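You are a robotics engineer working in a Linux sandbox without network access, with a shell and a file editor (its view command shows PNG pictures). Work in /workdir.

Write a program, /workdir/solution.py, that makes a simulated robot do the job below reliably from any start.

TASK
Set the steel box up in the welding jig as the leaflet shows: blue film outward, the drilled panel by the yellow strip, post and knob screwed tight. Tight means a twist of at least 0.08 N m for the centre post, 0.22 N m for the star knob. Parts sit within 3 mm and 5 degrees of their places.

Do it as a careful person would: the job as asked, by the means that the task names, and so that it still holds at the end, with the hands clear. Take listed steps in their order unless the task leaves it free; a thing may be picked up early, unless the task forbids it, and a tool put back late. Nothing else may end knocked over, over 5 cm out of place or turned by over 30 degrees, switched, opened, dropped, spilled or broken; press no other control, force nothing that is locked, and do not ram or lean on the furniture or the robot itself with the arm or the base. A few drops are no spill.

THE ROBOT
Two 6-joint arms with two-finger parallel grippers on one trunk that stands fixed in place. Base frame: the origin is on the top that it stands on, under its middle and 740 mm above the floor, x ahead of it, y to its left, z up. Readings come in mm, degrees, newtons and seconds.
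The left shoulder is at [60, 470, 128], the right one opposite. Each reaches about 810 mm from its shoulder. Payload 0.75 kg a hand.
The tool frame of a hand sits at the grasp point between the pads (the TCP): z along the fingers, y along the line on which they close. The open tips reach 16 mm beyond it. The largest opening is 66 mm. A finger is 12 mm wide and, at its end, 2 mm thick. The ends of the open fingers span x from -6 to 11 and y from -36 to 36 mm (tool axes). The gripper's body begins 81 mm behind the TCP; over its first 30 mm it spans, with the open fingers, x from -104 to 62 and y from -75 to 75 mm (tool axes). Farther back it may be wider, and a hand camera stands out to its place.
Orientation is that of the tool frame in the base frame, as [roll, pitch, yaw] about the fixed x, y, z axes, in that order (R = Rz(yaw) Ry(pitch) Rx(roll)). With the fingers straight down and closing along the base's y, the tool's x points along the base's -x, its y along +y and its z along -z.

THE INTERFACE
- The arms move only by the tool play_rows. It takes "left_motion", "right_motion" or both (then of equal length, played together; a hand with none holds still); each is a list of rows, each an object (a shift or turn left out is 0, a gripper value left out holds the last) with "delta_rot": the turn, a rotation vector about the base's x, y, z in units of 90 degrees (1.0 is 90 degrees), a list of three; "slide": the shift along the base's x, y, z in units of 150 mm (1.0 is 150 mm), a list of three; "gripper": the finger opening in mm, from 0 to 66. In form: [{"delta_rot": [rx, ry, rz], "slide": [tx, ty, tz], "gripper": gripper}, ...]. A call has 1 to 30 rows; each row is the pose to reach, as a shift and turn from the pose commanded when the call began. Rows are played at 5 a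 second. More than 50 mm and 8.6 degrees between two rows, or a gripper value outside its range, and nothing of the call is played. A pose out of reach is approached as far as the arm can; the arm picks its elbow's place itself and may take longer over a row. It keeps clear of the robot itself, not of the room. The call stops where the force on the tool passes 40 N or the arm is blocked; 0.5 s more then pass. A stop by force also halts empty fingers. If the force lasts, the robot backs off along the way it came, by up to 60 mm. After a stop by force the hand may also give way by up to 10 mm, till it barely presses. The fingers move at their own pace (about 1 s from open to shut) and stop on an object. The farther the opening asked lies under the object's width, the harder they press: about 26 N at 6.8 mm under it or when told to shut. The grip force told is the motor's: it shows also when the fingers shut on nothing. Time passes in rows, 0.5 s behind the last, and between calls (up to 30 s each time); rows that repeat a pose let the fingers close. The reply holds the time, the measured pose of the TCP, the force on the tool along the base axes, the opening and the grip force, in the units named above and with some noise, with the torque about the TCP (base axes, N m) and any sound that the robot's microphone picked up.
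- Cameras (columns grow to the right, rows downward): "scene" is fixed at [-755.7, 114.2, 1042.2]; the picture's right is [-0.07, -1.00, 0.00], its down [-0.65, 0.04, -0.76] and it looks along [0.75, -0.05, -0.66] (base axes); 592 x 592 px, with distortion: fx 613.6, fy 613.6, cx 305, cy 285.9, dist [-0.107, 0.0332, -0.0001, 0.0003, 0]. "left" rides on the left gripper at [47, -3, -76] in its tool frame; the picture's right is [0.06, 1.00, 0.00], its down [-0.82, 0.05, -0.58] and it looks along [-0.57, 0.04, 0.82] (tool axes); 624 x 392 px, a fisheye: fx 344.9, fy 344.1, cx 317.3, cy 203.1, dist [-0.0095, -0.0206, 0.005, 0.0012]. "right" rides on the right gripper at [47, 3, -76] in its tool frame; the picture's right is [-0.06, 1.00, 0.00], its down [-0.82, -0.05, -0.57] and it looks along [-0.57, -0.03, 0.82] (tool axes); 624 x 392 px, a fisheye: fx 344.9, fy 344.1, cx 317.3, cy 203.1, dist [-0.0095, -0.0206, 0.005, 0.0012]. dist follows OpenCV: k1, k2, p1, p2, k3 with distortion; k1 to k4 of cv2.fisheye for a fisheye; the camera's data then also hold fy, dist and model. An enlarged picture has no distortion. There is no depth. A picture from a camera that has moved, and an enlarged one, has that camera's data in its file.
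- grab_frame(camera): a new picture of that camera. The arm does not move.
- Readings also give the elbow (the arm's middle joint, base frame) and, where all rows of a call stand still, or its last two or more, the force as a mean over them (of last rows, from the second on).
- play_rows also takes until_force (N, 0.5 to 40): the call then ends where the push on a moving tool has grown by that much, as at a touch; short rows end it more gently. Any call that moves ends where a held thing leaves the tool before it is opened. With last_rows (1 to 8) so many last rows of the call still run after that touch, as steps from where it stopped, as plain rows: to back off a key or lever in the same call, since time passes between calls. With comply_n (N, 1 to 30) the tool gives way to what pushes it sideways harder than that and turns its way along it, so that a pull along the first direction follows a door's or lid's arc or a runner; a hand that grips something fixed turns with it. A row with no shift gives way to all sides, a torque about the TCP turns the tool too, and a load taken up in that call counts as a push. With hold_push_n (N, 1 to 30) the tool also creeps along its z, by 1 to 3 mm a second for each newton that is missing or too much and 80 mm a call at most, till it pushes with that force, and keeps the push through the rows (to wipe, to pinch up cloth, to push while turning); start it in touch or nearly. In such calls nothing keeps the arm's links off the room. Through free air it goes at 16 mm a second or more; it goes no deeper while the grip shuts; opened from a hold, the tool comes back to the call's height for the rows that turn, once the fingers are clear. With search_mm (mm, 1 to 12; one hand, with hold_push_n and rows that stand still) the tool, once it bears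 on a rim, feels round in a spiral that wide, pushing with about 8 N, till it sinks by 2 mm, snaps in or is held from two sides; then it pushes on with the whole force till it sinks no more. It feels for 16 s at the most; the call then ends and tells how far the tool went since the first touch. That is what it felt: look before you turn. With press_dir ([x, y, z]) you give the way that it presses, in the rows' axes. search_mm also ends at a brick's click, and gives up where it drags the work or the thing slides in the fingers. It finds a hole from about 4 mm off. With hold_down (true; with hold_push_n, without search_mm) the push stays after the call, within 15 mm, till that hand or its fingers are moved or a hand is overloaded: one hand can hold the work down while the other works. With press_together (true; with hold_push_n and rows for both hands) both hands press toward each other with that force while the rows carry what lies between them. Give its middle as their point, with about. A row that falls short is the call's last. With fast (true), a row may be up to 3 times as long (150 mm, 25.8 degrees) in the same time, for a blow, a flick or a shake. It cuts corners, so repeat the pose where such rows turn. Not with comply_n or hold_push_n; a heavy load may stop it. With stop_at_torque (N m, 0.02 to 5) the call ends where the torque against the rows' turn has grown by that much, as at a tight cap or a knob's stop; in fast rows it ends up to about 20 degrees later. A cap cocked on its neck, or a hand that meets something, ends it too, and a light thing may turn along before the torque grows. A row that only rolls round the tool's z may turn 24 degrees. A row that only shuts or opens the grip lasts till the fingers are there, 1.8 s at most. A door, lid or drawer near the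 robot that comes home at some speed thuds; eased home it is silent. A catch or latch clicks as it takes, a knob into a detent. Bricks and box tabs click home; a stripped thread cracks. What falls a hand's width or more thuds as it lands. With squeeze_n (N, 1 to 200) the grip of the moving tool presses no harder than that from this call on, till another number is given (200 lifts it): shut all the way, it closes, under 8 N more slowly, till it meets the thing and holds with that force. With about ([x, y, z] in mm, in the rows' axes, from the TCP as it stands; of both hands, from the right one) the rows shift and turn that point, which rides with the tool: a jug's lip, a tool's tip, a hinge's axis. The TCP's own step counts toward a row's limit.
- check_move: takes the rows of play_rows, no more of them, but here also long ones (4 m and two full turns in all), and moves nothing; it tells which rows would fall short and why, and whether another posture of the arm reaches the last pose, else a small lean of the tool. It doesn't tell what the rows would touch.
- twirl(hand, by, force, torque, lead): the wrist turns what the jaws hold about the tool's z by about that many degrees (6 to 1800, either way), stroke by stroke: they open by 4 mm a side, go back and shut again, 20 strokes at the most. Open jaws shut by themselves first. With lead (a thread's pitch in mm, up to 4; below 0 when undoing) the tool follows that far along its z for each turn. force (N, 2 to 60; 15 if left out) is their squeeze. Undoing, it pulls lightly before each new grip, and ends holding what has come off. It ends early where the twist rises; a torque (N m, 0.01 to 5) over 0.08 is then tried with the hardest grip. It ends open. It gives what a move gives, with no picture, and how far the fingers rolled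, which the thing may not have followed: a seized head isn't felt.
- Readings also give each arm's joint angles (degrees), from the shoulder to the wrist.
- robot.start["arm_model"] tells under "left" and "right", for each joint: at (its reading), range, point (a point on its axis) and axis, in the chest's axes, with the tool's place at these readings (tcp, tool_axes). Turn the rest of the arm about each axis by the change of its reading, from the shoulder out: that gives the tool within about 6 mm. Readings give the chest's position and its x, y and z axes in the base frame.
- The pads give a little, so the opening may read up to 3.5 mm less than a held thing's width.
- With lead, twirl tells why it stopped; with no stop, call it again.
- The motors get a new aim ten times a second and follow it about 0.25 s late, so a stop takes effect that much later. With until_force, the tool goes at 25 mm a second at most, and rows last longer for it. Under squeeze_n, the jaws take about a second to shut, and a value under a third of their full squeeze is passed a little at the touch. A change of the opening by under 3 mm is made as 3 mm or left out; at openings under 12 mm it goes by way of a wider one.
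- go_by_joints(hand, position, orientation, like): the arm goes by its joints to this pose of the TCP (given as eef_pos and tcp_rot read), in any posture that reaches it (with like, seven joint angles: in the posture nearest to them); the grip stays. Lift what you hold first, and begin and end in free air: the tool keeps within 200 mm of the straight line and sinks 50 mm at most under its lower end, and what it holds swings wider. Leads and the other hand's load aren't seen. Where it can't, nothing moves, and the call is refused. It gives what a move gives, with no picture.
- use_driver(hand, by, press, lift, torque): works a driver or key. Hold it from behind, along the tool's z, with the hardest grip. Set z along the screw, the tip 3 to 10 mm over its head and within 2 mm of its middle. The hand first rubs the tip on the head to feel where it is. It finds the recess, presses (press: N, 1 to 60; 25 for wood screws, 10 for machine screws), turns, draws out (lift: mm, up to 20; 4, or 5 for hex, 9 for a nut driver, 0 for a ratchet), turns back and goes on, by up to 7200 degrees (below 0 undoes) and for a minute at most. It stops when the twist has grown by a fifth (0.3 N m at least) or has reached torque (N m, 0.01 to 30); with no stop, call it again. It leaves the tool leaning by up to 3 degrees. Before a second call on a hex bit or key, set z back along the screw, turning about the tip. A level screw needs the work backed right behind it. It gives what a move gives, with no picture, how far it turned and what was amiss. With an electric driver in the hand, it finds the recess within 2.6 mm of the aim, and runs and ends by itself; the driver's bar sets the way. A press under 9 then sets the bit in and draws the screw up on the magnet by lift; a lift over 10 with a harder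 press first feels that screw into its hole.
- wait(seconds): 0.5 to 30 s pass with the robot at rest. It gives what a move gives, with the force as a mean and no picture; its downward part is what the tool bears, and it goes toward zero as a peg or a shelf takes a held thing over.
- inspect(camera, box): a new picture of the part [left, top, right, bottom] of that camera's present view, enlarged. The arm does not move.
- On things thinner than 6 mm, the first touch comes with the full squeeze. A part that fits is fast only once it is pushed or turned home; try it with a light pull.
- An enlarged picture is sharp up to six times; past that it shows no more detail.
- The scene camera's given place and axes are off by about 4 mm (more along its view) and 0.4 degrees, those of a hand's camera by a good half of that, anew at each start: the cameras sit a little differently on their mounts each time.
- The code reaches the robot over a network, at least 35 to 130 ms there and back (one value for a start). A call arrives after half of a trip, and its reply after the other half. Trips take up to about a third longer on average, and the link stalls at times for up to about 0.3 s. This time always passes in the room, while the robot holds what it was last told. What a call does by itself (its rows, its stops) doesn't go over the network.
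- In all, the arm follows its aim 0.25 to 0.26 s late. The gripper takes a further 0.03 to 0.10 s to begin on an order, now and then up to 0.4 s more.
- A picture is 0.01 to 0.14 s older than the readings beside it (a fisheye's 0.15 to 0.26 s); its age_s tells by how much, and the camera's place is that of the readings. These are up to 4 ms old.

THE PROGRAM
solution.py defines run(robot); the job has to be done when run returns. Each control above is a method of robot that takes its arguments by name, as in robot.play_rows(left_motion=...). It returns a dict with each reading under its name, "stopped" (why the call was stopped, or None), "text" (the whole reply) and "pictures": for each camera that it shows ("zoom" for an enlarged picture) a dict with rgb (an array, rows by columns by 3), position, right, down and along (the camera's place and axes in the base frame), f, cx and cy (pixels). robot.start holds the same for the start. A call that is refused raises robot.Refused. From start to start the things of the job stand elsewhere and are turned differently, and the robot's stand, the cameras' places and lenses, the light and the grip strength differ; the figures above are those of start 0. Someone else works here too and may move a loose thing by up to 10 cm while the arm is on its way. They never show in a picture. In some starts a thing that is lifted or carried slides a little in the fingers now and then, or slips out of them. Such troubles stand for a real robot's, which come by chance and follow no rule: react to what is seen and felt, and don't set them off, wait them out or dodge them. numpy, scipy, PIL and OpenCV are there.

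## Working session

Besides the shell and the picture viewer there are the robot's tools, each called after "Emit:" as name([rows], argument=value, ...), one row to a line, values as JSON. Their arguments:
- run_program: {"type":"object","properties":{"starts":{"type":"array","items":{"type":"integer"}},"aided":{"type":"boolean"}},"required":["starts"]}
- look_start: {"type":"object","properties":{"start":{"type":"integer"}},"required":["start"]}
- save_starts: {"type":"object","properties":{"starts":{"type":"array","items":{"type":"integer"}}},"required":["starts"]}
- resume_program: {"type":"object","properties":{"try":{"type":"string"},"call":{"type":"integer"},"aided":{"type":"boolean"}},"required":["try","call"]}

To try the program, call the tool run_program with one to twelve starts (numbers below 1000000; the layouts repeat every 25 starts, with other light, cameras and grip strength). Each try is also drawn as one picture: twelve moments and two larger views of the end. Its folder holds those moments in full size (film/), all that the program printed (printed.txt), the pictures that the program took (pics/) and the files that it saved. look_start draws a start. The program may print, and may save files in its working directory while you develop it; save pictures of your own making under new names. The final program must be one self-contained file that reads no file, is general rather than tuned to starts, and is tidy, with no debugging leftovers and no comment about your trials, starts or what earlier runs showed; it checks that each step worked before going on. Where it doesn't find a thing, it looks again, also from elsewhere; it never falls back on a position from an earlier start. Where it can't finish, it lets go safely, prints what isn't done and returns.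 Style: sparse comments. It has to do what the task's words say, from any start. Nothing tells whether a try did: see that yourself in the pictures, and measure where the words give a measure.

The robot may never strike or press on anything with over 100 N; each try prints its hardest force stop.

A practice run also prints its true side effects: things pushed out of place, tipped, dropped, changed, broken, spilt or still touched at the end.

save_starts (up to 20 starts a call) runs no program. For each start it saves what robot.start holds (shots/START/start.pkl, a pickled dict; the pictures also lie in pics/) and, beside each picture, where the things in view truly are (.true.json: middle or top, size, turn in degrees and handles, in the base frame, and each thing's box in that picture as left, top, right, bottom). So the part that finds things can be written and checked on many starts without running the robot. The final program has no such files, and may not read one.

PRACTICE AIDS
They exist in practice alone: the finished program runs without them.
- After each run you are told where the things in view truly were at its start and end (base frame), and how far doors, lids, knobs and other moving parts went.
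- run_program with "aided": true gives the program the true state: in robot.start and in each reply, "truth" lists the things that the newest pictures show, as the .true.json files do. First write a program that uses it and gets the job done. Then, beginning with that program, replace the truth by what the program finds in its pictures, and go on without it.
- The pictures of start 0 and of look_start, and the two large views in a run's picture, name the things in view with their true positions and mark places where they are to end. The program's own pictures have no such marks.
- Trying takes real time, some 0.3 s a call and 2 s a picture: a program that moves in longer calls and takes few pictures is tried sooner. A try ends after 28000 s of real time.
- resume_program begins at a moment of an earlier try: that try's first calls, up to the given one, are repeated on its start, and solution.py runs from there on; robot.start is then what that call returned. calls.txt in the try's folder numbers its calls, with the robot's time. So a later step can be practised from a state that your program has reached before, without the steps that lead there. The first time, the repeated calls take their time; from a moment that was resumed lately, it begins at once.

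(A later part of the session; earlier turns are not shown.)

Emit:
run_program(starts=[6,7,8,12,13,14,15,17,19], aided=true)

```text
start 6: the program ran to its end; ended at 1118 s after 765 calls; force stops 0; side effects: none; picture: runs/033_start6/film.png
truly, at the start (base frame, mm): slotted block middle [0.0, 231.0, 14.0], turned -45.0 degrees; drilled side panel middle [422.0, 399.0, 45.0], turned -38.0 degrees; slotted block middle [318.0, 20.0, 14.0], turned 129.0 degrees; short side panel middle [394.0, 362.0, 45.0], turned -38.0 degrees; slotted block middle [66.0, 64.0, 14.0], turned -60.0 degrees; long side panel middle [451.0, 435.0, 45.0], turned -38.0 degrees; slotted block middle [134.0, -9.0, 14.0], turned -112.0 degrees; short side panel middle [366.0, 326.0, 45.0], turned -38.0 degrees; purge ring middle [733.0, 383.0, 7.0], turned -113.0 degrees; top cover middle [135.0, -196.0, 15.0], turned 78.0 degrees; thrust washer middle [490.0, 551.0, 5.0], turned -117.0 degrees; centre post middle [625.0, 359.0, 70.0], turned -148.0 degrees; star knob middle [453.0, 203.0, 12.0], turned 14.0 degrees; panel rack middle [408.0, 380.0, 14.0], turned -128.0 degrees; leaflet middle [521.0, -5.0, 133.0], turned -133.0 degrees; peg board middle [561.0, 320.0, 12.0], turned -148.0 degrees
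truly, at the end (base frame, mm): slotted block middle [200.0, 224.0, 30.0], turned -135.0 degrees; drilled side panel middle [208.0, 216.0, 56.0], turned -135.0 degrees; slotted block middle [182.0, 118.0, 30.0], turned -45.0 degrees; short side panel middle [298.0, 233.0, 56.0], turned 135.0 degrees; slotted block middle [288.0, 136.0, 30.0], turned 45.0 degrees; long side panel middle [280.0, 143.0, 56.0], turned 45.0 degrees; short side panel middle [190.0, 126.0, 56.0], turned -45.0 degrees; top cover middle [245.0, 179.0, 98.0], turned 45.0 degrees; thrust washer middle [244.0, 180.0, 118.0], turned -90.0 degrees; centre post middle [244.0, 180.0, 75.0], turned 76.0 degrees; star knob middle [244.0, 180.0, 135.0], turned 93.0 degrees; panel rack middle [408.0, 380.0, 14.0], turned -128.0 degrees; leaflet middle [521.0, -5.0, 133.0], turned -133.0 degrees; peg board middle [561.0, 320.0, 12.0], turned -148.0 degrees
249 v23 TIGHT centre post 0.25
309 v29 TROUBLE the arm was stopped
466 v47 TROUBLE the arm was stopped
1114 v108 TIGHT star knob 0.37
1114 v108 DONE
real 730 s, sim 1118 s

start 7: the program ran to its end; ended at 1209 s after 795 calls; force stops 0; side effects: none; picture: runs/033_start7/film.png
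truly, at the start (base frame, mm): slotted block middle [124.0, 119.0, 14.0], turned -98.0 degrees; drilled side panel middle [429.0, 510.0, 45.0], turned -35.0 degrees; slotted block middle [201.0, 82.0, 14.0], turned 44.0 degrees; short side panel middle [402.0, 472.0, 45.0], turned -35.0 degrees; slotted block middle [257.0, 29.0, 14.0], turned 71.0 degrees; long side panel middle [455.0, 548.0, 45.0], turned -35.0 degrees; slotted block middle [0.0, 188.0, 14.0], turned 63.0 degrees; short side panel middle [376.0, 434.0, 45.0], turned -35.0 degrees; purge ring middle [462.0, 380.0, 7.0], turned 41.0 degrees; top cover middle [215.0, -154.0, 15.0], turned 80.0 degrees; thrust washer middle [686.0, 494.0, 5.0], turned 6.0 degrees; centre post middle [629.0, 428.0, 70.0], turned -145.0 degrees; star knob middle [663.0, 279.0, 12.0], turned -124.0 degrees; panel rack middle [415.0, 491.0, 14.0], turned -125.0 degrees; leaflet middle [495.0, 36.0, 133.0], turned -131.0 degrees; peg board middle [567.0, 386.0, 12.0], turned -145.0 degrees
truly, at the end (base frame, mm): slotted block middle [377.0, 313.0, 30.0], turned 135.0 degrees; drilled side panel middle [279.0, 287.0, 56.0], turned -135.0 degrees; short side panel middle [262.0, 197.0, 56.0], turned -45.0 degrees; slotted block middle [270.0, 295.0, 30.0], turned -135.0 degrees; slotted block middle [253.0, 190.0, 30.0], turned -45.0 degrees; short side panel middle [369.0, 305.0, 56.0], turned 135.0 degrees; top cover middle [315.0, 250.0, 98.0], turned 45.0 degrees; thrust washer middle [315.0, 251.0, 118.0], turned -86.0 degrees; centre post middle [315.0, 251.0, 74.0], turned 63.0 degrees; star knob middle [167.0, 32.0, 12.0], turned 121.0 degrees; leaflet middle [495.0, 36.0, 133.0], turned -131.0 degrees
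278 v23 TIGHT centre post 0.25
699 v85 TROUBLE the short panel does not go home
797 v103 TROUBLE the washer cannot be taken where it lies
970 v120 TROUBLE the star knob cannot be taken where it lies
1026 v125 TROUBLE the star knob cannot be taken where it lies
1084 v130 TROUBLE the star knob cannot be taken where it lies
1142 v135 TROUBLE the star knob cannot be taken where it lies
1201 v140 TROUBLE the star knob cannot be taken where it lies
Not finished: the star knob cannot be brought to its place
real 1029 s, sim 1209 s

start 8: the program ran to its end; ended at 1213 s after 777 calls; force stops 0; side effects: none; picture: runs/033_start8/film.png
truly, at the start (base frame, mm): slotted block middle [200.0, 377.0, 14.0], turned -157.0 degrees; drilled side panel middle [419.0, 539.0, 45.0], turned -46.0 degrees; slotted block middle [81.0, 80.0, 14.0], turned -74.0 degrees; short side panel middle [385.0, 507.0, 45.0], turned -46.0 degrees; slotted block middle [196.0, 28.0, 14.0], turned 174.0 degrees; long side panel middle [452.0, 571.0, 45.0], turned -46.0 degrees; slotted block middle [87.0, 219.0, 14.0], turned 34.0 degrees; short side panel middle [352.0, 475.0, 45.0], turned -46.0 degrees; purge ring middle [454.0, 156.0, 7.0], turned 145.0 degrees; top cover middle [123.0, -99.0, 15.0], turned -41.0 degrees; thrust washer middle [611.0, 647.0, 5.0], turned 130.0 degrees; centre post middle [624.0, 472.0, 70.0], turned -158.0 degrees; star knob middle [474.0, 370.0, 16.0], turned 124.0 degrees; panel rack middle [402.0, 523.0, 14.0], turned -136.0 degrees; peg board middle [555.0, 444.0, 12.0], turned -158.0 degrees
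truly, at the end (base frame, mm): slotted block middle [270.0, 295.0, 30.0], turned -134.0 degrees; drilled side panel middle [279.0, 287.0, 56.0], turned -134.0 degrees; slotted block middle [377.0, 313.0, 30.0], turned 136.0 degrees; short side panel middle [369.0, 304.0, 56.0], turned 135.0 degrees; slotted block middle [359.0, 206.0, 30.0], turned 45.0 degrees; slotted block middle [253.0, 189.0, 30.0], turned -45.0 degrees; short side panel middle [261.0, 198.0, 56.0], turned -45.0 degrees; purge ring middle [314.0, 251.0, 23.0], turned 99.0 degrees; top cover middle [314.0, 253.0, 98.0], turned 45.0 degrees; thrust washer middle [314.0, 252.0, 118.0], turned -6.0 degrees; centre post middle [315.0, 251.0, 75.0], turned 67.0 degrees; star knob middle [315.0, 251.0, 135.0], turned -150.0 degrees; leaflet middle [592.0, 66.0, 133.0], turned -134.0 degrees; panel rack middle [401.0, 522.0, 14.0], turned -136.0 degrees; peg board middle [555.0, 444.0, 12.0], turned -158.0 degrees
271 v24 TIGHT centre post 0.26
740 v93 TROUBLE the cover does not go home
773 v100 TROUBLE the washer cannot be taken where it lies
1210 v115 TIGHT star knob 0.35
1210 v115 DONE
real 817 s, sim 1213 s

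start 12: the program ran to its end; ended at 1451 s after 1198 calls; force stops 0; side effects: none; picture: runs/033_start12/film.png
truly, at the start (base frame, mm): slotted block middle [137.0, 131.0, 14.0], turned -161.0 degrees; drilled side panel middle [438.0, 542.0, 45.0], turned -41.0 degrees; slotted block middle [284.0, 20.0, 14.0], turned -66.0 degrees; short side panel middle [407.0, 507.0, 45.0], turned -41.0 degrees; slotted block middle [88.0, 291.0, 14.0], turned -76.0 degrees; long side panel middle [468.0, 577.0, 45.0], turned -41.0 degrees; slotted block middle [361.0, 73.0, 14.0], turned -148.0 degrees; short side panel middle [377.0, 473.0, 45.0], turned -41.0 degrees; purge ring middle [467.0, 316.0, 7.0], turned 141.0 degrees; top cover middle [225.0, -180.0, 15.0], turned 113.0 degrees; thrust washer middle [421.0, 398.0, 5.0], turned -126.0 degrees; centre post middle [684.0, 458.0, 70.0], turned -163.0 degrees; star knob middle [515.0, 428.0, 24.0], turned 0.0 degrees; panel rack middle [423.0, 525.0, 14.0], turned -131.0 degrees; peg board middle [612.0, 436.0, 12.0], turned -163.0 degrees
truly, at the end (base frame, mm): slotted block middle [377.0, 313.0, 30.0], turned 135.0 degrees; drilled side panel middle [279.0, 287.0, 56.0], turned -134.0 degrees; slotted block middle [253.0, 189.0, 30.0], turned -45.0 degrees; short side panel middle [368.0, 305.0, 56.0], turned 135.0 degrees; slotted block middle [271.0, 295.0, 30.0], turned -134.0 degrees; long side panel middle [351.0, 215.0, 56.0], turned 45.0 degrees; slotted block middle [359.0, 207.0, 30.0], turned 45.0 degrees; short side panel middle [367.0, 451.0, 45.0], turned -34.0 degrees; purge ring middle [314.0, 250.0, 23.0], turned 172.0 degrees; top cover middle [225.0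, -180.0, 15.0], turned 113.0 degrees; thrust washer middle [421.0, 398.0, 5.0], turned -126.0 degrees; centre post middle [315.0, 251.0, 74.0], turned 62.0 degrees; star knob middle [515.0, 428.0, 24.0], turned 0.0 degrees; leaflet middle [506.0, -6.0, 133.0], turned -129.0 degrees; panel rack middle [407.0, 510.0, 14.0], turned -124.0 degrees
262 v23 TIGHT centre post 0.22
335 v29 TROUBLE the arm was stopped on its way
673 v74 TROUBLE the short panel does not come free
787 v104 TROUBLE the short panel is not to be found
853 v125 TROUBLE the short panel is not to be found
919 v146 TROUBLE the short panel is not to be found
985 v167 TROUBLE the short panel is not to be found
1051 v188 TROUBLE the short panel is not to be found
1117 v209 TROUBLE the short panel is not to be found
1183 v230 TROUBLE the short panel is not to be found
1249 v251 TROUBLE the short panel is not to be found
1315 v272 TROUBLE the short panel is not to be found
1381 v293 TROUBLE the short panel is not to be found
1447 v314 TROUBLE the short panel is not to be found
Not finished: the short panel cannot be brought to its place
real 931 s, sim 1451 s

start 13: the program ran to its end; ended at 1156 s after 772 calls; force stops 0; side effects: none; picture: runs/033_start13/film.png
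truly, at the start (base frame, mm): slotted block middle [170.0, 363.0, 14.0], turned 162.0 degrees; drilled side panel middle [437.0, 459.0, 45.0], turned -61.0 degrees; slotted block middle [227.0, -29.0, 14.0], turned -148.0 degrees; short side panel middle [397.0, 436.0, 45.0], turned -61.0 degrees; slotted block middle [402.0, 96.0, 14.0], turned 139.0 degrees; long side panel middle [478.0, 481.0, 45.0], turned -61.0 degrees; slotted block middle [105.0, 16.0, 14.0], turned -142.0 degrees; short side panel middle [357.0, 414.0, 45.0], turned -61.0 degrees; purge ring middle [675.0, 505.0, 7.0], turned -162.0 degrees; top cover middle [164.0, -167.0, 15.0], turned -73.0 degrees; thrust washer middle [518.0, 213.0, 5.0], turned -8.0 degrees; centre post middle [623.0, 441.0, 70.0], turned -117.0 degrees; star knob middle [643.0, 270.0, 12.0], turned 120.0 degrees; panel rack middle [417.0, 447.0, 14.0], turned -151.0 degrees; peg board middle [589.0, 374.0, 12.0], turned -117.0 degrees
truly, at the end (base frame, mm): slotted block middle [323.0, 172.0, 30.0], turned 45.0 degrees; drilled side panel middle [244.0, 252.0, 56.0], turned -136.0 degrees; slotted block middle [235.0, 260.0, 30.0], turned -136.0 degrees; short side panel middle [333.0, 270.0, 56.0], turned 134.0 degrees; slotted block middle [217.0, 154.0, 30.0], turned -45.0 degrees; slotted block middle [342.0, 278.0, 30.0], turned 135.0 degrees; short side panel middle [225.0, 163.0, 56.0], turned -45.0 degrees; purge ring middle [279.0, 215.0, 23.0], turned 18.0 degrees; top cover middle [279.0, 216.0, 98.0], turned -135.0 degrees; thrust washer middle [280.0, 216.0, 118.0], turned 141.0 degrees; centre post middle [279.0, 216.0, 75.0], turned 109.0 degrees; star knob middle [279.0, 216.0, 135.0],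 turned -154.0 degrees; leaflet middle [492.0, -34.0, 133.0], turned -135.0 degrees; panel rack middle [417.0, 447.0, 14.0], turned -151.0 degrees; peg board middle [588.0, 374.0, 12.0], turned -117.0 degrees
249 v23 TIGHT centre post 0.25
1152 v106 TIGHT star knob 0.38
1152 v106 DONE
real 734 s, sim 1156 s

start 14: the program ran to its end; ended at 1169 s after 740 calls; force stops 0; side effects: none; picture: runs/033_start14/film.png
truly, at the start (base frame, mm): slotted block middle [92.0, 177.0, 14.0], turned 32.0 degrees; drilled side panel middle [556.0, 481.0, 45.0], turned -48.0 degrees; slotted block middle [224.0, 49.0, 14.0], turned -84.0 degrees; short side panel middle [522.0, 451.0, 45.0], turned -48.0 degrees; slotted block middle [382.0, 70.0, 14.0], turned 18.0 degrees; long side panel middle [590.0, 512.0, 45.0], turned -48.0 degrees; slotted block middle [104.0, 86.0, 14.0], turned 16.0 degrees; short side panel middle [488.0, 420.0, 45.0], turned -48.0 degrees; purge ring middle [518.0, 297.0, 7.0], turned 7.0 degrees; top cover middle [238.0, -186.0, 15.0], turned -31.0 degrees; thrust washer middle [391.0, 501.0, 5.0], turned -149.0 degrees; centre post middle [721.0, 456.0, 70.0], turned -107.0 degrees; star knob middle [756.0, 289.0, 12.0], turned 72.0 degrees; panel rack middle [539.0, 466.0, 14.0], turned -138.0 degrees
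truly, at the end (base frame, mm): slotted block middle [253.0, 189.0, 30.0], turned -45.0 degrees; drilled side panel middle [278.0, 287.0, 56.0], turned -135.0 degrees; slotted block middle [271.0, 296.0, 30.0], turned -135.0 degrees; short side panel middle [368.0, 304.0, 56.0], turned 135.0 degrees; slotted block middle [359.0, 207.0, 30.0], turned 45.0 degrees; long side panel middle [351.0, 214.0, 56.0], turned 45.0 degrees; short side panel middle [261.0, 197.0, 56.0], turned -45.0 degrees; purge ring middle [314.0, 251.0, 23.0], turned -157.0 degrees; top cover middle [315.0, 250.0, 98.0], turned 45.0 degrees; thrust washer middle [315.0, 250.0, 118.0], turned 137.0 degrees; centre post middle [315.0, 251.0, 74.0], turned 120.0 degrees; star knob middle [138.0, 87.0, 12.0], turned -45.0 degrees; leaflet middle [564.0, 25.0, 133.0], turned -134.0 degrees
268 v23 TIGHT centre post 0.12
Not finished: the star knob cannot be brought to its place
real 867 s, sim 1169 s

start 15: the program ran to its end; ended at 1149 s after 811 calls; force stops 0; side effects: none; picture: runs/033_start15/film.png
truly, at the start (base frame, mm): slotted block middle [47.0, 140.0, 14.0], turned 110.0 degrees; drilled side panel middle [503.0, 448.0, 45.0], turned -30.0 degrees; slotted block middle [80.0, 251.0, 14.0], turned 75.0 degrees; short side panel middle [480.0, 409.0, 45.0], turned -30.0 degrees; slotted block middle [413.0, 126.0, 14.0], turned -41.0 degrees; long side panel middle [526.0, 488.0, 45.0], turned -30.0 degrees; slotted block middle [325.0, 14.0, 14.0], turned -179.0 degrees; short side panel middle [457.0, 369.0, 45.0], turned -30.0 degrees; purge ring middle [743.0, 483.0, 7.0], turned 102.0 degrees; top cover middle [218.0, -127.0, 15.0], turned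 -88.0 degrees; thrust washer middle [529.0, 285.0, 5.0], turned 143.0 degrees; centre post middle [735.0, 419.0, 70.0], turned -151.0 degrees; star knob middle [558.0, 230.0, 12.0], turned -78.0 degrees; leaflet middle [552.0, 7.0, 133.0], turned -135.0 degrees; panel rack middle [492.0, 429.0, 14.0], turned -120.0 degrees; peg board middle [669.0, 383.0, 12.0], turned -151.0 degrees
truly, at the end (base frame, mm): slotted block middle [359.0, 207.0, 30.0], turned 46.0 degrees; drilled side panel middle [279.0, 288.0, 56.0], turned -135.0 degrees; slotted block middle [376.0, 313.0, 30.0], turned 135.0 degrees; short side panel middle [261.0, 198.0, 56.0], turned -45.0 degrees; slotted block middle [270.0, 296.0, 30.0], turned -135.0 degrees; long side panel middle [351.0, 216.0, 56.0], turned 46.0 degrees; slotted block middle [253.0, 189.0, 30.0], turned -45.0 degrees; short side panel middle [369.0, 305.0, 56.0], turned 136.0 degrees; top cover middle [316.0, 251.0, 98.0], turned 45.0 degrees; thrust washer middle [315.0, 252.0, 118.0], turned -126.0 degrees; centre post middle [315.0, 251.0, 75.0], turned 69.0 degrees; star knob middle [315.0, 251.0, 135.0], turned -16.0 degrees; panel rack middle [492.0, 429.0, 14.0], turned -120.0 degrees; leaflet middle [552.0, 7.0, 133.0], turned -135.0 degrees
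251 v23 TIGHT centre post 0.17
473 v49 TROUBLE the drilled panel does not come free
672 v86 TROUBLE the short panel does not go home
1146 v113 TIGHT star knob 0.37
1146 v113 DONE
real 782 s, sim 1149 s

start 17: the program ran to its end; ended at 1124 s after 774 calls; force stops 0; side effects: none; picture: runs/033_start17/film.png
truly, at the start (base frame, mm): slotted block middle [95.0, 178.0, 14.0], turned -44.0 degrees; drilled side panel middle [477.0, 472.0, 45.0], turned -31.0 degrees; slotted block middle [251.0, 17.0, 14.0], turned -115.0 degrees; short side panel middle [453.0, 433.0, 45.0], turned -31.0 degrees; slotted block middle [202.0, 78.0, 14.0], turned -41.0 degrees; long side panel middle [500.0, 512.0, 45.0], turned -31.0 degrees; slotted block middle [115.0, 14.0, 14.0], turned -58.0 degrees; short side panel middle [429.0, 393.0, 45.0], turned -31.0 degrees; purge ring middle [663.0, 273.0, 7.0], turned -152.0 degrees; top cover middle [278.0, -169.0, 15.0], turned -25.0 degrees; thrust washer middle [780.0, 228.0, 5.0], turned 59.0 degrees; centre post middle [656.0, 429.0, 70.0], turned -127.0 degrees; star knob middle [516.0, 247.0, 12.0], turned 86.0 degrees; panel rack middle [465.0, 453.0, 14.0], turned -121.0 degrees
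truly, at the end (base frame, mm): slotted block middle [253.0, 189.0, 30.0], turned -45.0 degrees; drilled side panel middle [279.0, 288.0, 56.0], turned -135.0 degrees; slotted block middle [270.0, 296.0, 30.0], turned -135.0 degrees; short side panel middle [261.0, 198.0, 56.0], turned -45.0 degrees; slotted block middle [359.0, 207.0, 30.0], turned 45.0 degrees; short side panel middle [369.0, 305.0, 56.0], turned 135.0 degrees; top cover middle [313.0, 252.0, 98.0], turned 44.0 degrees; thrust washer middle [315.0, 252.0, 118.0], turned 89.0 degrees; centre post middle [315.0, 251.0, 75.0], turned 98.0 degrees; star knob middle [315.0, 251.0, 135.0], turned 158.0 degrees; leaflet middle [517.0, 50.0, 133.0], turned -135.0 degrees; panel rack middle [465.0, 452.0, 14.0], turned -121.0 degrees; peg board middle [610.0, 369.0, 12.0], turned -127.0 degrees
253 v23 TIGHT centre post 0.22
1120 v106 TIGHT star knob 0.34
1120 v106 DONE
real 803 s, sim 1124 s

start 19: the program ran to its end; ended at 1357 s after 919 calls; force stops 0; side effects: none; picture: runs/033_start19/film.png
truly, at the start (base frame, mm): slotted block middle [31.0, 265.0, 14.0], turned -152.0 degrees; drilled side panel middle [499.0, 518.0, 45.0], turned -29.0 degrees; slotted block middle [273.0, 1.0, 14.0], turned -95.0 degrees; short side panel middle [477.0, 478.0, 45.0], turned -29.0 degrees; slotted block middle [383.0, 93.0, 14.0], turned 16.0 degrees; long side panel middle [522.0, 558.0, 45.0], turned -29.0 degrees; slotted block middle [76.0, 187.0, 14.0], turned 132.0 degrees; short side panel middle [454.0, 438.0, 45.0], turned -29.0 degrees; purge ring middle [506.0, 303.0, 7.0], turned -171.0 degrees; top cover middle [161.0, -81.0, 15.0], turned -37.0 degrees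; thrust washer middle [706.0, 336.0, 5.0], turned 157.0 degrees; centre post middle [660.0, 475.0, 70.0], turned -127.0 degrees; star knob middle [658.0, 262.0, 12.0], turned -128.0 degrees; panel rack middle [488.0, 498.0, 14.0], turned -119.0 degrees; peg board middle [614.0, 415.0, 12.0], turned -127.0 degrees
truly, at the end (base frame, mm): slotted block middle [377.0, 313.0, 30.0], turned 135.0 degrees; drilled side panel middle [279.0, 287.0, 56.0], turned -137.0 degrees; slotted block middle [271.0, 295.0, 30.0], turned -136.0 degrees; short side panel middle [369.0, 305.0, 56.0], turned 135.0 degrees; slotted block middle [253.0, 189.0, 30.0], turned -45.0 degrees; slotted block middle [359.0, 207.0, 30.0], turned 46.0 degrees; short side panel middle [261.0, 198.0, 56.0], turned -45.0 degrees; top cover middle [314.0, 253.0, 98.0], turned 45.0 degrees; thrust washer middle [315.0, 251.0, 118.0], turned 105.0 degrees; centre post middle [315.0, 251.0, 75.0], turned 97.0 degrees; star knob middle [315.0, 251.0, 135.0], turned 21.0 degrees; leaflet middle [530.0, 26.0, 133.0], turned -135.0 degrees; panel rack middle [488.0, 498.0, 14.0], turned -119.0 degrees; peg board middle [614.0, 415.0, 12.0], turned -127.0 degrees
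279 v24 TIGHT centre post 0.24
414 v35 TROUBLE the arm was stopped on its way
804 v97 TROUBLE the cover does not go home
1353 v123 TIGHT star knob 0.46
1353 v123 DONE
real 836 s, sim 1357 s
```

```bash
cd /workdir && cp -r src backups/07 && wc -l src/* && ls runs | tail -20
```

```text
   195 src/a_geom.py
    45 src/b_kin.py
   124 src/c_shape.py
   138 src/d_parts.py
   105 src/d_things.py
   169 src/e_fit.py
    85 src/f_calib.py
   231 src/g_arm.py
   280 src/h_find.py
   201 src/i_world.py
   162 src/j_plan.py
   261 src/k_eyes.py
   201 src/l_hands.py
   197 src/m_job.py
    77 src/z_dev.py
  2471 total
029_start17
029_start3
029_start5
030_start0
030_start10
030_start16
030_start18
030_start4
030_start6
031_start6
032_start6
033_start12
033_start13
033_start14
033_start15
033_start17
033_start19
033_start6
033_start7
033_start8
```

```bash
cd /workdir && cat src/m_job.py src/l_hands.py
```

```text
def spun(height, step=15):
    return [pose(Z * height, rz(a)) for a in range(0, 360, step)]


def block_pose(side):
    """Side 0 faces away from the yellow strip, side 2 lies along it."""
    R = rz(90 * side)
    return pose(R @ vec(0, PINS[1 - side % 2] - 9.55, PLATE), R)


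def panel_pose(side):
    return block_pose(side) @ pose((0, -11.5, 5))


Thread = collections.namedtuple("Thread", "level turns torque hold width")


class Job(Handler):
    """The steps of the leaflet."""

    def locate(self, part, place):
        """Look at a part that should sit at a place in the jig; its pose in the jig, or None if it does not show."""
        w = self.world
        for turn in (None, 60, -60):
            for view in [self.arm.look()] if turn is None else self.view_from_above(apply(w.jig.T, place[:3, 3]), turn):
                part.T, part.base = w.jig.T @ place, None
                self.anchor(view, w.jig)
                views = [view] + (self.from_afar() if part.radius > 60 else [])
                T, others = w.jig.T @ place, self.screens(part)
                if part is w.knob:
                    T = max(search(view, part.shape, T, 0.5, range(0, 60, 5), others), key=lambda f: f[0], default=(0, T))[1]

                def fitted(rise, sigma):
                    start = shifted(T, Z * rise)
                    return refine(views, part.shape, start, sigma, (6, 4, 3, 2), others, pose(apply(start, part.middle)))

                fit = fitted(0, (0.4, 0.4, 0.3, 0.2, 0.2, 5 if part is w.knob else 0.4))
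                loose = best(fitted(rise, (1.5, 1.5, 3, 1.5, 1.5, 3)) for rise in (0, 4, -3))
                say('check', part.name, fit.share, fit.count, deviation(fit.T, T), 'loose', loose.share, loose.count, deviation(loose.T, T))  #dev
                fit = loose if loose.score > fit.score + 0.15 * loose.count else fit
                if fit.share > 0.6 and fit.count > 25:
                    part.T = fit.T
                    return inv(w.jig.T) @ fit.T
        w.lose(part)
        return None

    def seated(self, part, seat):
        """The pose of a seat in which a part is seen to have come to rest, or None."""
        jig = self.world.jig
        if part.T is None and part.last is None:
            return None
        near = inv(jig.T) @ (part.last if part.T is None else part.T)
        place = min(seat.poses, key=lambda P: sum(gap(P, near)))
        if norm((place - near)[:2, 3]) > 12:
            return None
        T = self.locate(part, place)
        # One picture tells the height of a slender part poorly.
        weights = vec(1, 1, 0.5 if part.period < 180 else 1)
        if T is None or norm(apply(T - place, part.middle) * weights) > 2.8 or angle(T[:3, 2], Z) > 4:
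            say('TROUBLE not in place', part.name, loud=True)  #dev
            return None
        part.T, part.base = jig.T @ levelled(T, place[2, 3]), jig
        return place

    def convey(self, part, seat):
        """Bring a part to its seat or, if it cannot get there as it lies, to a place where it can be taken anew."""
        stopovers = self.planner.stopovers
        if not self.held:
            self.misses = 0
            self.take(part, lambda: itertools.chain([seat], stopovers(part, part.rest + (not part.relaid))))
        first = [s for s in (seat, self.bound_for) if self.misses < 2]
        target, k = self.destination(itertools.chain(first, stopovers(part)))
        self.insert(target, k)
        self.release()
        part.base, part.relaid = None if target is seat else target.base, target is not seat

    def mount(self, parts, seat):
        """Get like parts into the poses of a seat."""
        waiting = list(parts)
        self.planner.shunned = []
        TAG[0] = parts[0].name  #dev
        for _ in range(7 + 3 * len(parts)):
            part = waiting[0]
            try:
                self.convey(part, seat)
            except Trouble as mishap:
                say('TROUBLE', mishap, loud=True)  #dev
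                self.misses += 1
                self.recover()
                if self.held:
                    continue
                waiting.append(waiting.pop(0))
            place = self.seated(part, seat)
            if place is not None:
                say('MOUNTED', part.name)  #dev
                waiting.remove(part)
                if not waiting:
                    return
                seat.poses = [P for P in seat.poses if P is not place]
        raise Trouble("the %s cannot be brought to its place" % waiting[0].name)

    def wrench(self, most):
        """Turn on in small steps till the wrist bears the most torque, or for as far as the fingers may slip."""
        arm, twists, end = self.arm, [0.0, 0.0], self.arm.rolled + 41
        while arm.rolled < end and len(twists) < 14 and np.mean(twists[-2:]) < most:
            arm.roll(arm.rolled + (3 if max(twists) > 0.29 else 6))
            twists.append(arm.mean_twist(2))
            say('wrench', arm.q[5], twists[-1], arm.opening, truth(self, self.TT))  #dev
        return float(np.mean(twists[-2:]))

    def screw(self, part, thread):
        """Turn a part down its thread; the twist that the wrist bore at the end."""
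        arm, jig = self.arm, self.world.jig
        axis = vec(*-arm.model.x[24:26], 0)
        TAG[0] = 'screw'; self.TT = part  #dev

        def over(rise, roll):
            T = pose(apply(jig.T, Z * (thread.level + thread.hold + rise)), downward(0))
            return T @ pose(R=rz(roll - arm.joints(T)[5])) @ pose(-axis)

        # The fingers meet the knob between its lobes.
        roll = -168 + (heading(over(0, -168)[:3, 1]) - heading(part.T[:3, 1])) % 60
        if not self.go(over(50, roll), thread.width + 24, [over(0, roll)]):
            raise Trouble("there is no way to the %s" % part.name)
        arm.settle(over(25, roll), axis, (0.8, 0.8, 1.5, 1, 1, 2))
        left, twist = 360 * thread.turns, 0.0
        for _ in range(2 * round(thread.turns) + 3):
            arm.settle(over(0, roll), axis, (0.45, 0.45, 1, 0.6, 0.6, 3))
            if arm.grip(0) < thread.width / 2:
                raise Trouble("the %s is not on its thread" % part.name)
            free = left < 5 or arm.roll(min(125, roll + left), stop_at_torque=0.06 + thread.torque / 2)
            say('rolled', free, arm.q[5], arm.twist, arm.opening, arm.miss(over(0, arm.q[5]), axis), truth(self, part))  #dev
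            if not free or roll + left <= 125:
                twist = self.wrench(thread.torque + 0.14)
            left -= arm.q[5] - roll
            arm.grip(thread.width + 14)
            say('opened', left, twist, truth(self, part))  #dev
            if twist > thread.torque + 0.14 or left < 0 and twist > 1.5 * thread.torque:
                break
            roll = -168 + (arm.q[5] + 168) % 60
            arm.roll(roll)
        arm.line(over(50, arm.q[5]), 9)
        arm.fix_aim()
        return twist

    def fasten(self, part, seat, thread):
        """Set a part on its thread and screw it tight."""
        jig, twist = self.world.jig, 0.0
        self.mount([part], seat)
        for _ in range(3):
            try:
                twist = self.screw(part, thread)
            except Trouble as mishap:
                say('TROUBLE', mishap, loud=True)  #dev
                self.recover()
            T = self.locate(part, pose(Z * thread.level))
            if T is None:
                self.mount([part], seat)
                continue
            part.T, part.base = jig.T @ levelled(T, thread.level), jig
            if T[2, 3] < thread.level + 2.5 and twist > thread.torque + 0.02:
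                say('TIGHT', part.name, twist, loud=True)  #dev
                return
        raise Trouble("the %s cannot be screwed tight" % part.name)

    def assemble(self):
        w = self.world
        jig = w.jig
        TAG[0] = 'calib'  #dev
        self.get_bearings()
        self.take_stock(self.views)
        say('lost', [p.name for p in w.parts if p.T is None])  #dev
        self.fasten(w.post, Seat(jig, spun(PLATE + 4), (7,)), Thread(PLATE, turns=3, torque=0.08, hold=60, width=16))
        self.mount([w.ring], Seat(jig, spun(PLATE), (117, 72)))
        blocks = sorted(w.blocks, key=lambda b: 999 if b.T is None else heading(b.centre - self.arm.shoulder))
        self.mount(blocks, Seat(jig, [block_pose(side) for side in range(4)], (16,)))
        self.mount([w.drilled], Seat(jig, [panel_pose(2)], (23,)))
        self.mount([w.plain], Seat(jig, [panel_pose(0)], (23,)))
        self.mount(w.short, Seat(jig, [panel_pose(1), panel_pose(3)], (23,), hover=92, bulge=3.5))
        self.mount([w.cover], Seat(jig, spun(PLATE + 67, 180), (42, 8)))
        self.mount([w.washer], Seat(jig, spun(PLATE + 97), (20,)))
        self.fasten(w.knob, Seat(jig, spun(PLATE + 114), (4,), steepest=3),
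                    Thread(PLATE + 107, turns=6.25, torque=0.22, hold=29, width=40))


def run(robot):
    job = Job(robot)
    try:
        job.assemble()
        say('DONE', loud=True)  #dev
    except Trouble as trouble:
        print("Not finished:", trouble)
    except Exception: traceback.print_exc(file=sys.stdout)  #dev
    job.withdraw()
    dump()  #dev


class Handler(Scout):
    """Takes parts and sets them down."""

    PROBES = ((0, 0), (0, 0), (0, 0.9), (0, -0.9), (1.2, 0), (-1.2, 0))

    def __init__(self, robot):
        super().__init__(robot)
        self.planner = Planner(self.arm, self.world)
        self.width, self.clear, self.misses, self.bound_for = 0.0, 0.0, 0, None

    @property
    def tip(self):
        """The foot of the held part in the tool's frame."""
        return inv(self.G)[:3, 3]

    def approach(self, part, seats):
        """Stand off a part, with a plan to take it for the first of these seats that it can be brought to."""
        arm, planner = self.arm, self.planner
        turns, looks = [0, 70], 0
        for _ in range(24):
            if part.T is None:
                self.seek(part)
            plan = next(filter(None, (planner.choose(part, seat) for seat in seats())), None)
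            if plan is None and turns:
                self.look_closely(part, turns.pop(0))
                continue
            if plan is None:
                self.world.lose(part)
                raise Trouble("the %s cannot be taken where it lies" % part.name)
            T = part.T @ plan.G
            say('plan', part, 'cost %.1f width %d opening %d lean %d' % (plan.cost, plan.grip.width, plan.opening, lean(T)), 'BOLD %.1f' % plan.grip.cost if plan.seat.manner is BOLD else '', arm.joints(T))  #dev
            if not self.go(planner.standoff(T), plan.opening, [T]):
                planner.shun(T)
                continue
            if self.review(arm.look(), part) and (gap(part.T @ plan.G, T) < vec(8 + looks, 5 + 2 * looks)).all():
                around = self.world.surroundings(part)
                cost, opening = planner.taking(part, part.T @ plan.G, plan.grip.width, around, plan.seat.manner)
                if cost < math.inf:
                    return plan._replace(opening=opening)
            looks += 1
            if looks > 6:
                break
        raise Trouble("the %s is not where it was seen" % part.name)

    def take(self, part, seats):
        arm = self.arm
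        _, self.bound_for, grip, G, opening = self.approach(part, seats)
        T = part.T @ G
        lift = self.planner.lift(part)
        self.planner.shun(T, 1.5)
        arm.fix_aim()
        arm.line(backed(T, 24), grip=opening)
        arm.settle(backed(T, 22), Z * TIPS, (0.8, 0.8, 1.5, 1, 1, 1))
        free = all(arm.creep(backed(T, back), Z * TIPS, (0.5, 0.5, 0.5, 0.8, 0.8, 1)) for back in (10, 0))
        if free:
            arm.settle(T, Z * TIPS, (0.8, 0.8, 0.8, 1.2, 1.2, 1.2), 5)
        if norm(arm.miss(T, Z * TIPS)[:3]) > (4.5 if free else 2.5):
            raise Trouble("the fingers met something on their way to the %s" % part.name)
        say('at grip', arm.miss(T, Z * TIPS))  #dev
        self.width = arm.grip(0)
        say('gripped', self.width, arm.miss(T, Z * TIPS))  #dev
        if not grip.width - 4.5 < self.width < grip.width + grip.play:
            arm.grip(opening)
            raise Trouble("the %s was missed" % part.name)
        self.planner.shunned.pop()
        self.held, self.width, part.base = part, max(grip.width, self.width), None
        slid = inv(part.T @ G) @ arm.T
        self.G = G @ pose(slid[:3, 3] * (1, 0, 1), rot(rotvec(slid[:3, :3]) * Y))
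        arm.load = part.mass
        T = arm.T
        self.clear = T[2, 3] + lift
        if not arm.line(shifted(T, Z * lift), 7):
            raise Trouble("the %s does not come free" % part.name)
        say('lifted', arm.miss(shifted(T, Z * lift), Z * TIPS), arm.opening)  #dev

    def destination(self, seats):
        """The first of these seats that the held part can be brought to, and the number of its pose."""
        obstacles = self.world.obstacles(self.held)
        for seat in seats:
            cost, k = self.planner.placing(self.held, self.G, self.width, seat, obstacles)
            if cost < math.inf:
                return seat, k
        raise Trouble("the %s cannot be set down as it is held" % self.held.name)

    def sight(self, seat):
        """Measure where the seat is and how the part sits in the fingers."""
        views, afar = [self.arm.look()], self.held in self.world.panels and seat.base is self.world.jig
        if seat.base:
            self.anchor(views[0], seat.base)
        if not (afar and self.fit_in_hand(views + self.from_afar()) or self.fit_in_hand(views)) and seat.base:
            raise Trouble("the %s does not show in the fingers" % self.held.name)

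    def lower(self, at, end):
        """Go down in short strokes to a height, or till the part bears on something; the height that was reached."""
        arm, tip = self.arm, self.tip
        height = -arm.miss(at(0), tip)[2]
        for _ in range(8):
            step = (height - end) / max(1, math.ceil((height - end) / 10))
            free = arm.creep(at(height - step), tip, (0.45, 0.45, 0.8, 0.5, 0.5, 25 / self.held.radius))
            height = -arm.miss(at(0), tip)[2]
            if not free or height < end + 2:
                break
        return height

    def enter(self, seat, k, gate):
        """Thread the held part through a gate, feeling about for it if it catches."""
        arm, part = self.arm, self.held
        within = (0.4, 0.4, 1.2, 0.8, 0.8, min(0.8, 25 / part.radius))
        for aside in self.PROBES:
            def at(rise):
                return seat.over(k, rise, aside) @ self.G

            if gap(arm.T, at(gate + 3))[0] > 8:
                arm.line(at(gate + 5), 9)
            arm.settle(at(gate + 3), self.tip, within)
            self.sight(seat)
            arm.settle(at(gate + 3), self.tip, within)
            say('at gate', gate, aside, arm.miss(at(gate + 3), self.tip))  #dev
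            height = self.lower(at, max(gate - 6, -1))
            if height < max(gate - 3, 1.5):
                return at, height
            arm.line(shifted(arm.T, Z * 6))
        raise Trouble("the %s does not go in" % part.name)

    def insert(self, seat, k):
        """Bring the held part into a seat."""
        arm, part = self.arm, self.held

        def at(rise, aside=0.0):
            return seat.over(k, rise, (0, aside)) @ self.G

        if not self.go(at(seat.hover, seat.bulge), beyond=[at(0)]):
            self.planner.shun(at(0))
            raise Trouble("there is no way to the place of the %s" % part.name)
        self.clear = arm.T[2, 3]
        arm.fix_aim()
        self.sight(seat)
        if seat.bulge:
            arm.settle(at(74, seat.bulge), self.tip, (0.8, 0.8, 2, 1, 1, 1))
            arm.line(at(seat.gates[0] + 5, seat.bulge), 7)
        way, height = at, seat.hover
        for gate in seat.gates:
            way, height = self.enter(seat, k, gate)
        if height > 30 or not seat.gates:
            arm.line(way(9), 9)
            height = 9.0
        if height > 0.5:
            height = self.lower(way, -1 if seat.base else -3)
        if seat.base:
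            if part not in (self.world.ring, self.world.washer):
                self.sight(seat)
            landed = arm.T @ inv(self.G)
            far, turn = gap(landed, seat.goal(k))
            say('landed', round(height, 1), deviation(arm.T @ inv(self.G), seat.goal(k)))  #dev
            if far > 3.5 or turn > (2.3 if part is self.world.cover else 3.5):
                if part is self.world.cover:
                    # It rides on a panel with its higher lip, which has to go farther out.
                    seat.trim = 0.5 * seat.trim - 1.3 * unit(landed[:3, 2] * (1, 1, 0))
                raise Trouble("the %s does not go home" % part.name)

    def release(self):
        arm, part = self.arm, self.held
        part.T = arm.T @ inv(self.G)
        arm.grip(min(66, self.width + 10))
        self.held, arm.load = None, 0.0
        T = part.T @ self.G
        arm.line(backed(T, 20), 7)
        arm.line(self.planner.standoff(T))

    def recover(self):
        """After a mishap, get the hand clear and find out what became of the part in it."""
        arm, part = self.arm, self.held
        if part and arm.grip(0) < self.width / 2.5:
            part.T = arm.T @ inv(self.G)
            self.world.lose(part)
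            self.held, arm.load = None, 0.0
            arm.grip(min(66, self.width + 10))
        say('recover', arm.opening, bool(self.held))  #dev
        with contextlib.suppress(Trouble):
            if not self.held and arm.T[2, 3] < 170:
                arm.line(backed(arm.T, 20), 7)
            arm.line(raised(arm.T, self.clear if self.held else min(arm.T[2, 3] + 30, 200), arm.shoulder), 7)
        arm.fix_aim()
        if self.held:
            self.fit_in_hand([arm.look()])

    def withdraw(self):
        """Put down whatever is still held, and take the hand up and clear."""
        arm = self.arm
        with contextlib.suppress(Trouble):
            if self.held:
                self.insert(*self.destination(self.planner.stopovers(self.held)))
                self.release()
        with contextlib.suppress(Trouble):
            if self.held:
                arm.line(shifted(arm.T, -Z * self.held.lowest(arm.T @ inv(self.G))), 5, until_force=8)
        arm.grip(66 if arm.T[2, 3] > 160 else max(arm.opening, self.width + 10))
        with contextlib.suppress(Trouble):
            arm.line(raised(arm.T, 260, arm.shoulder))
```

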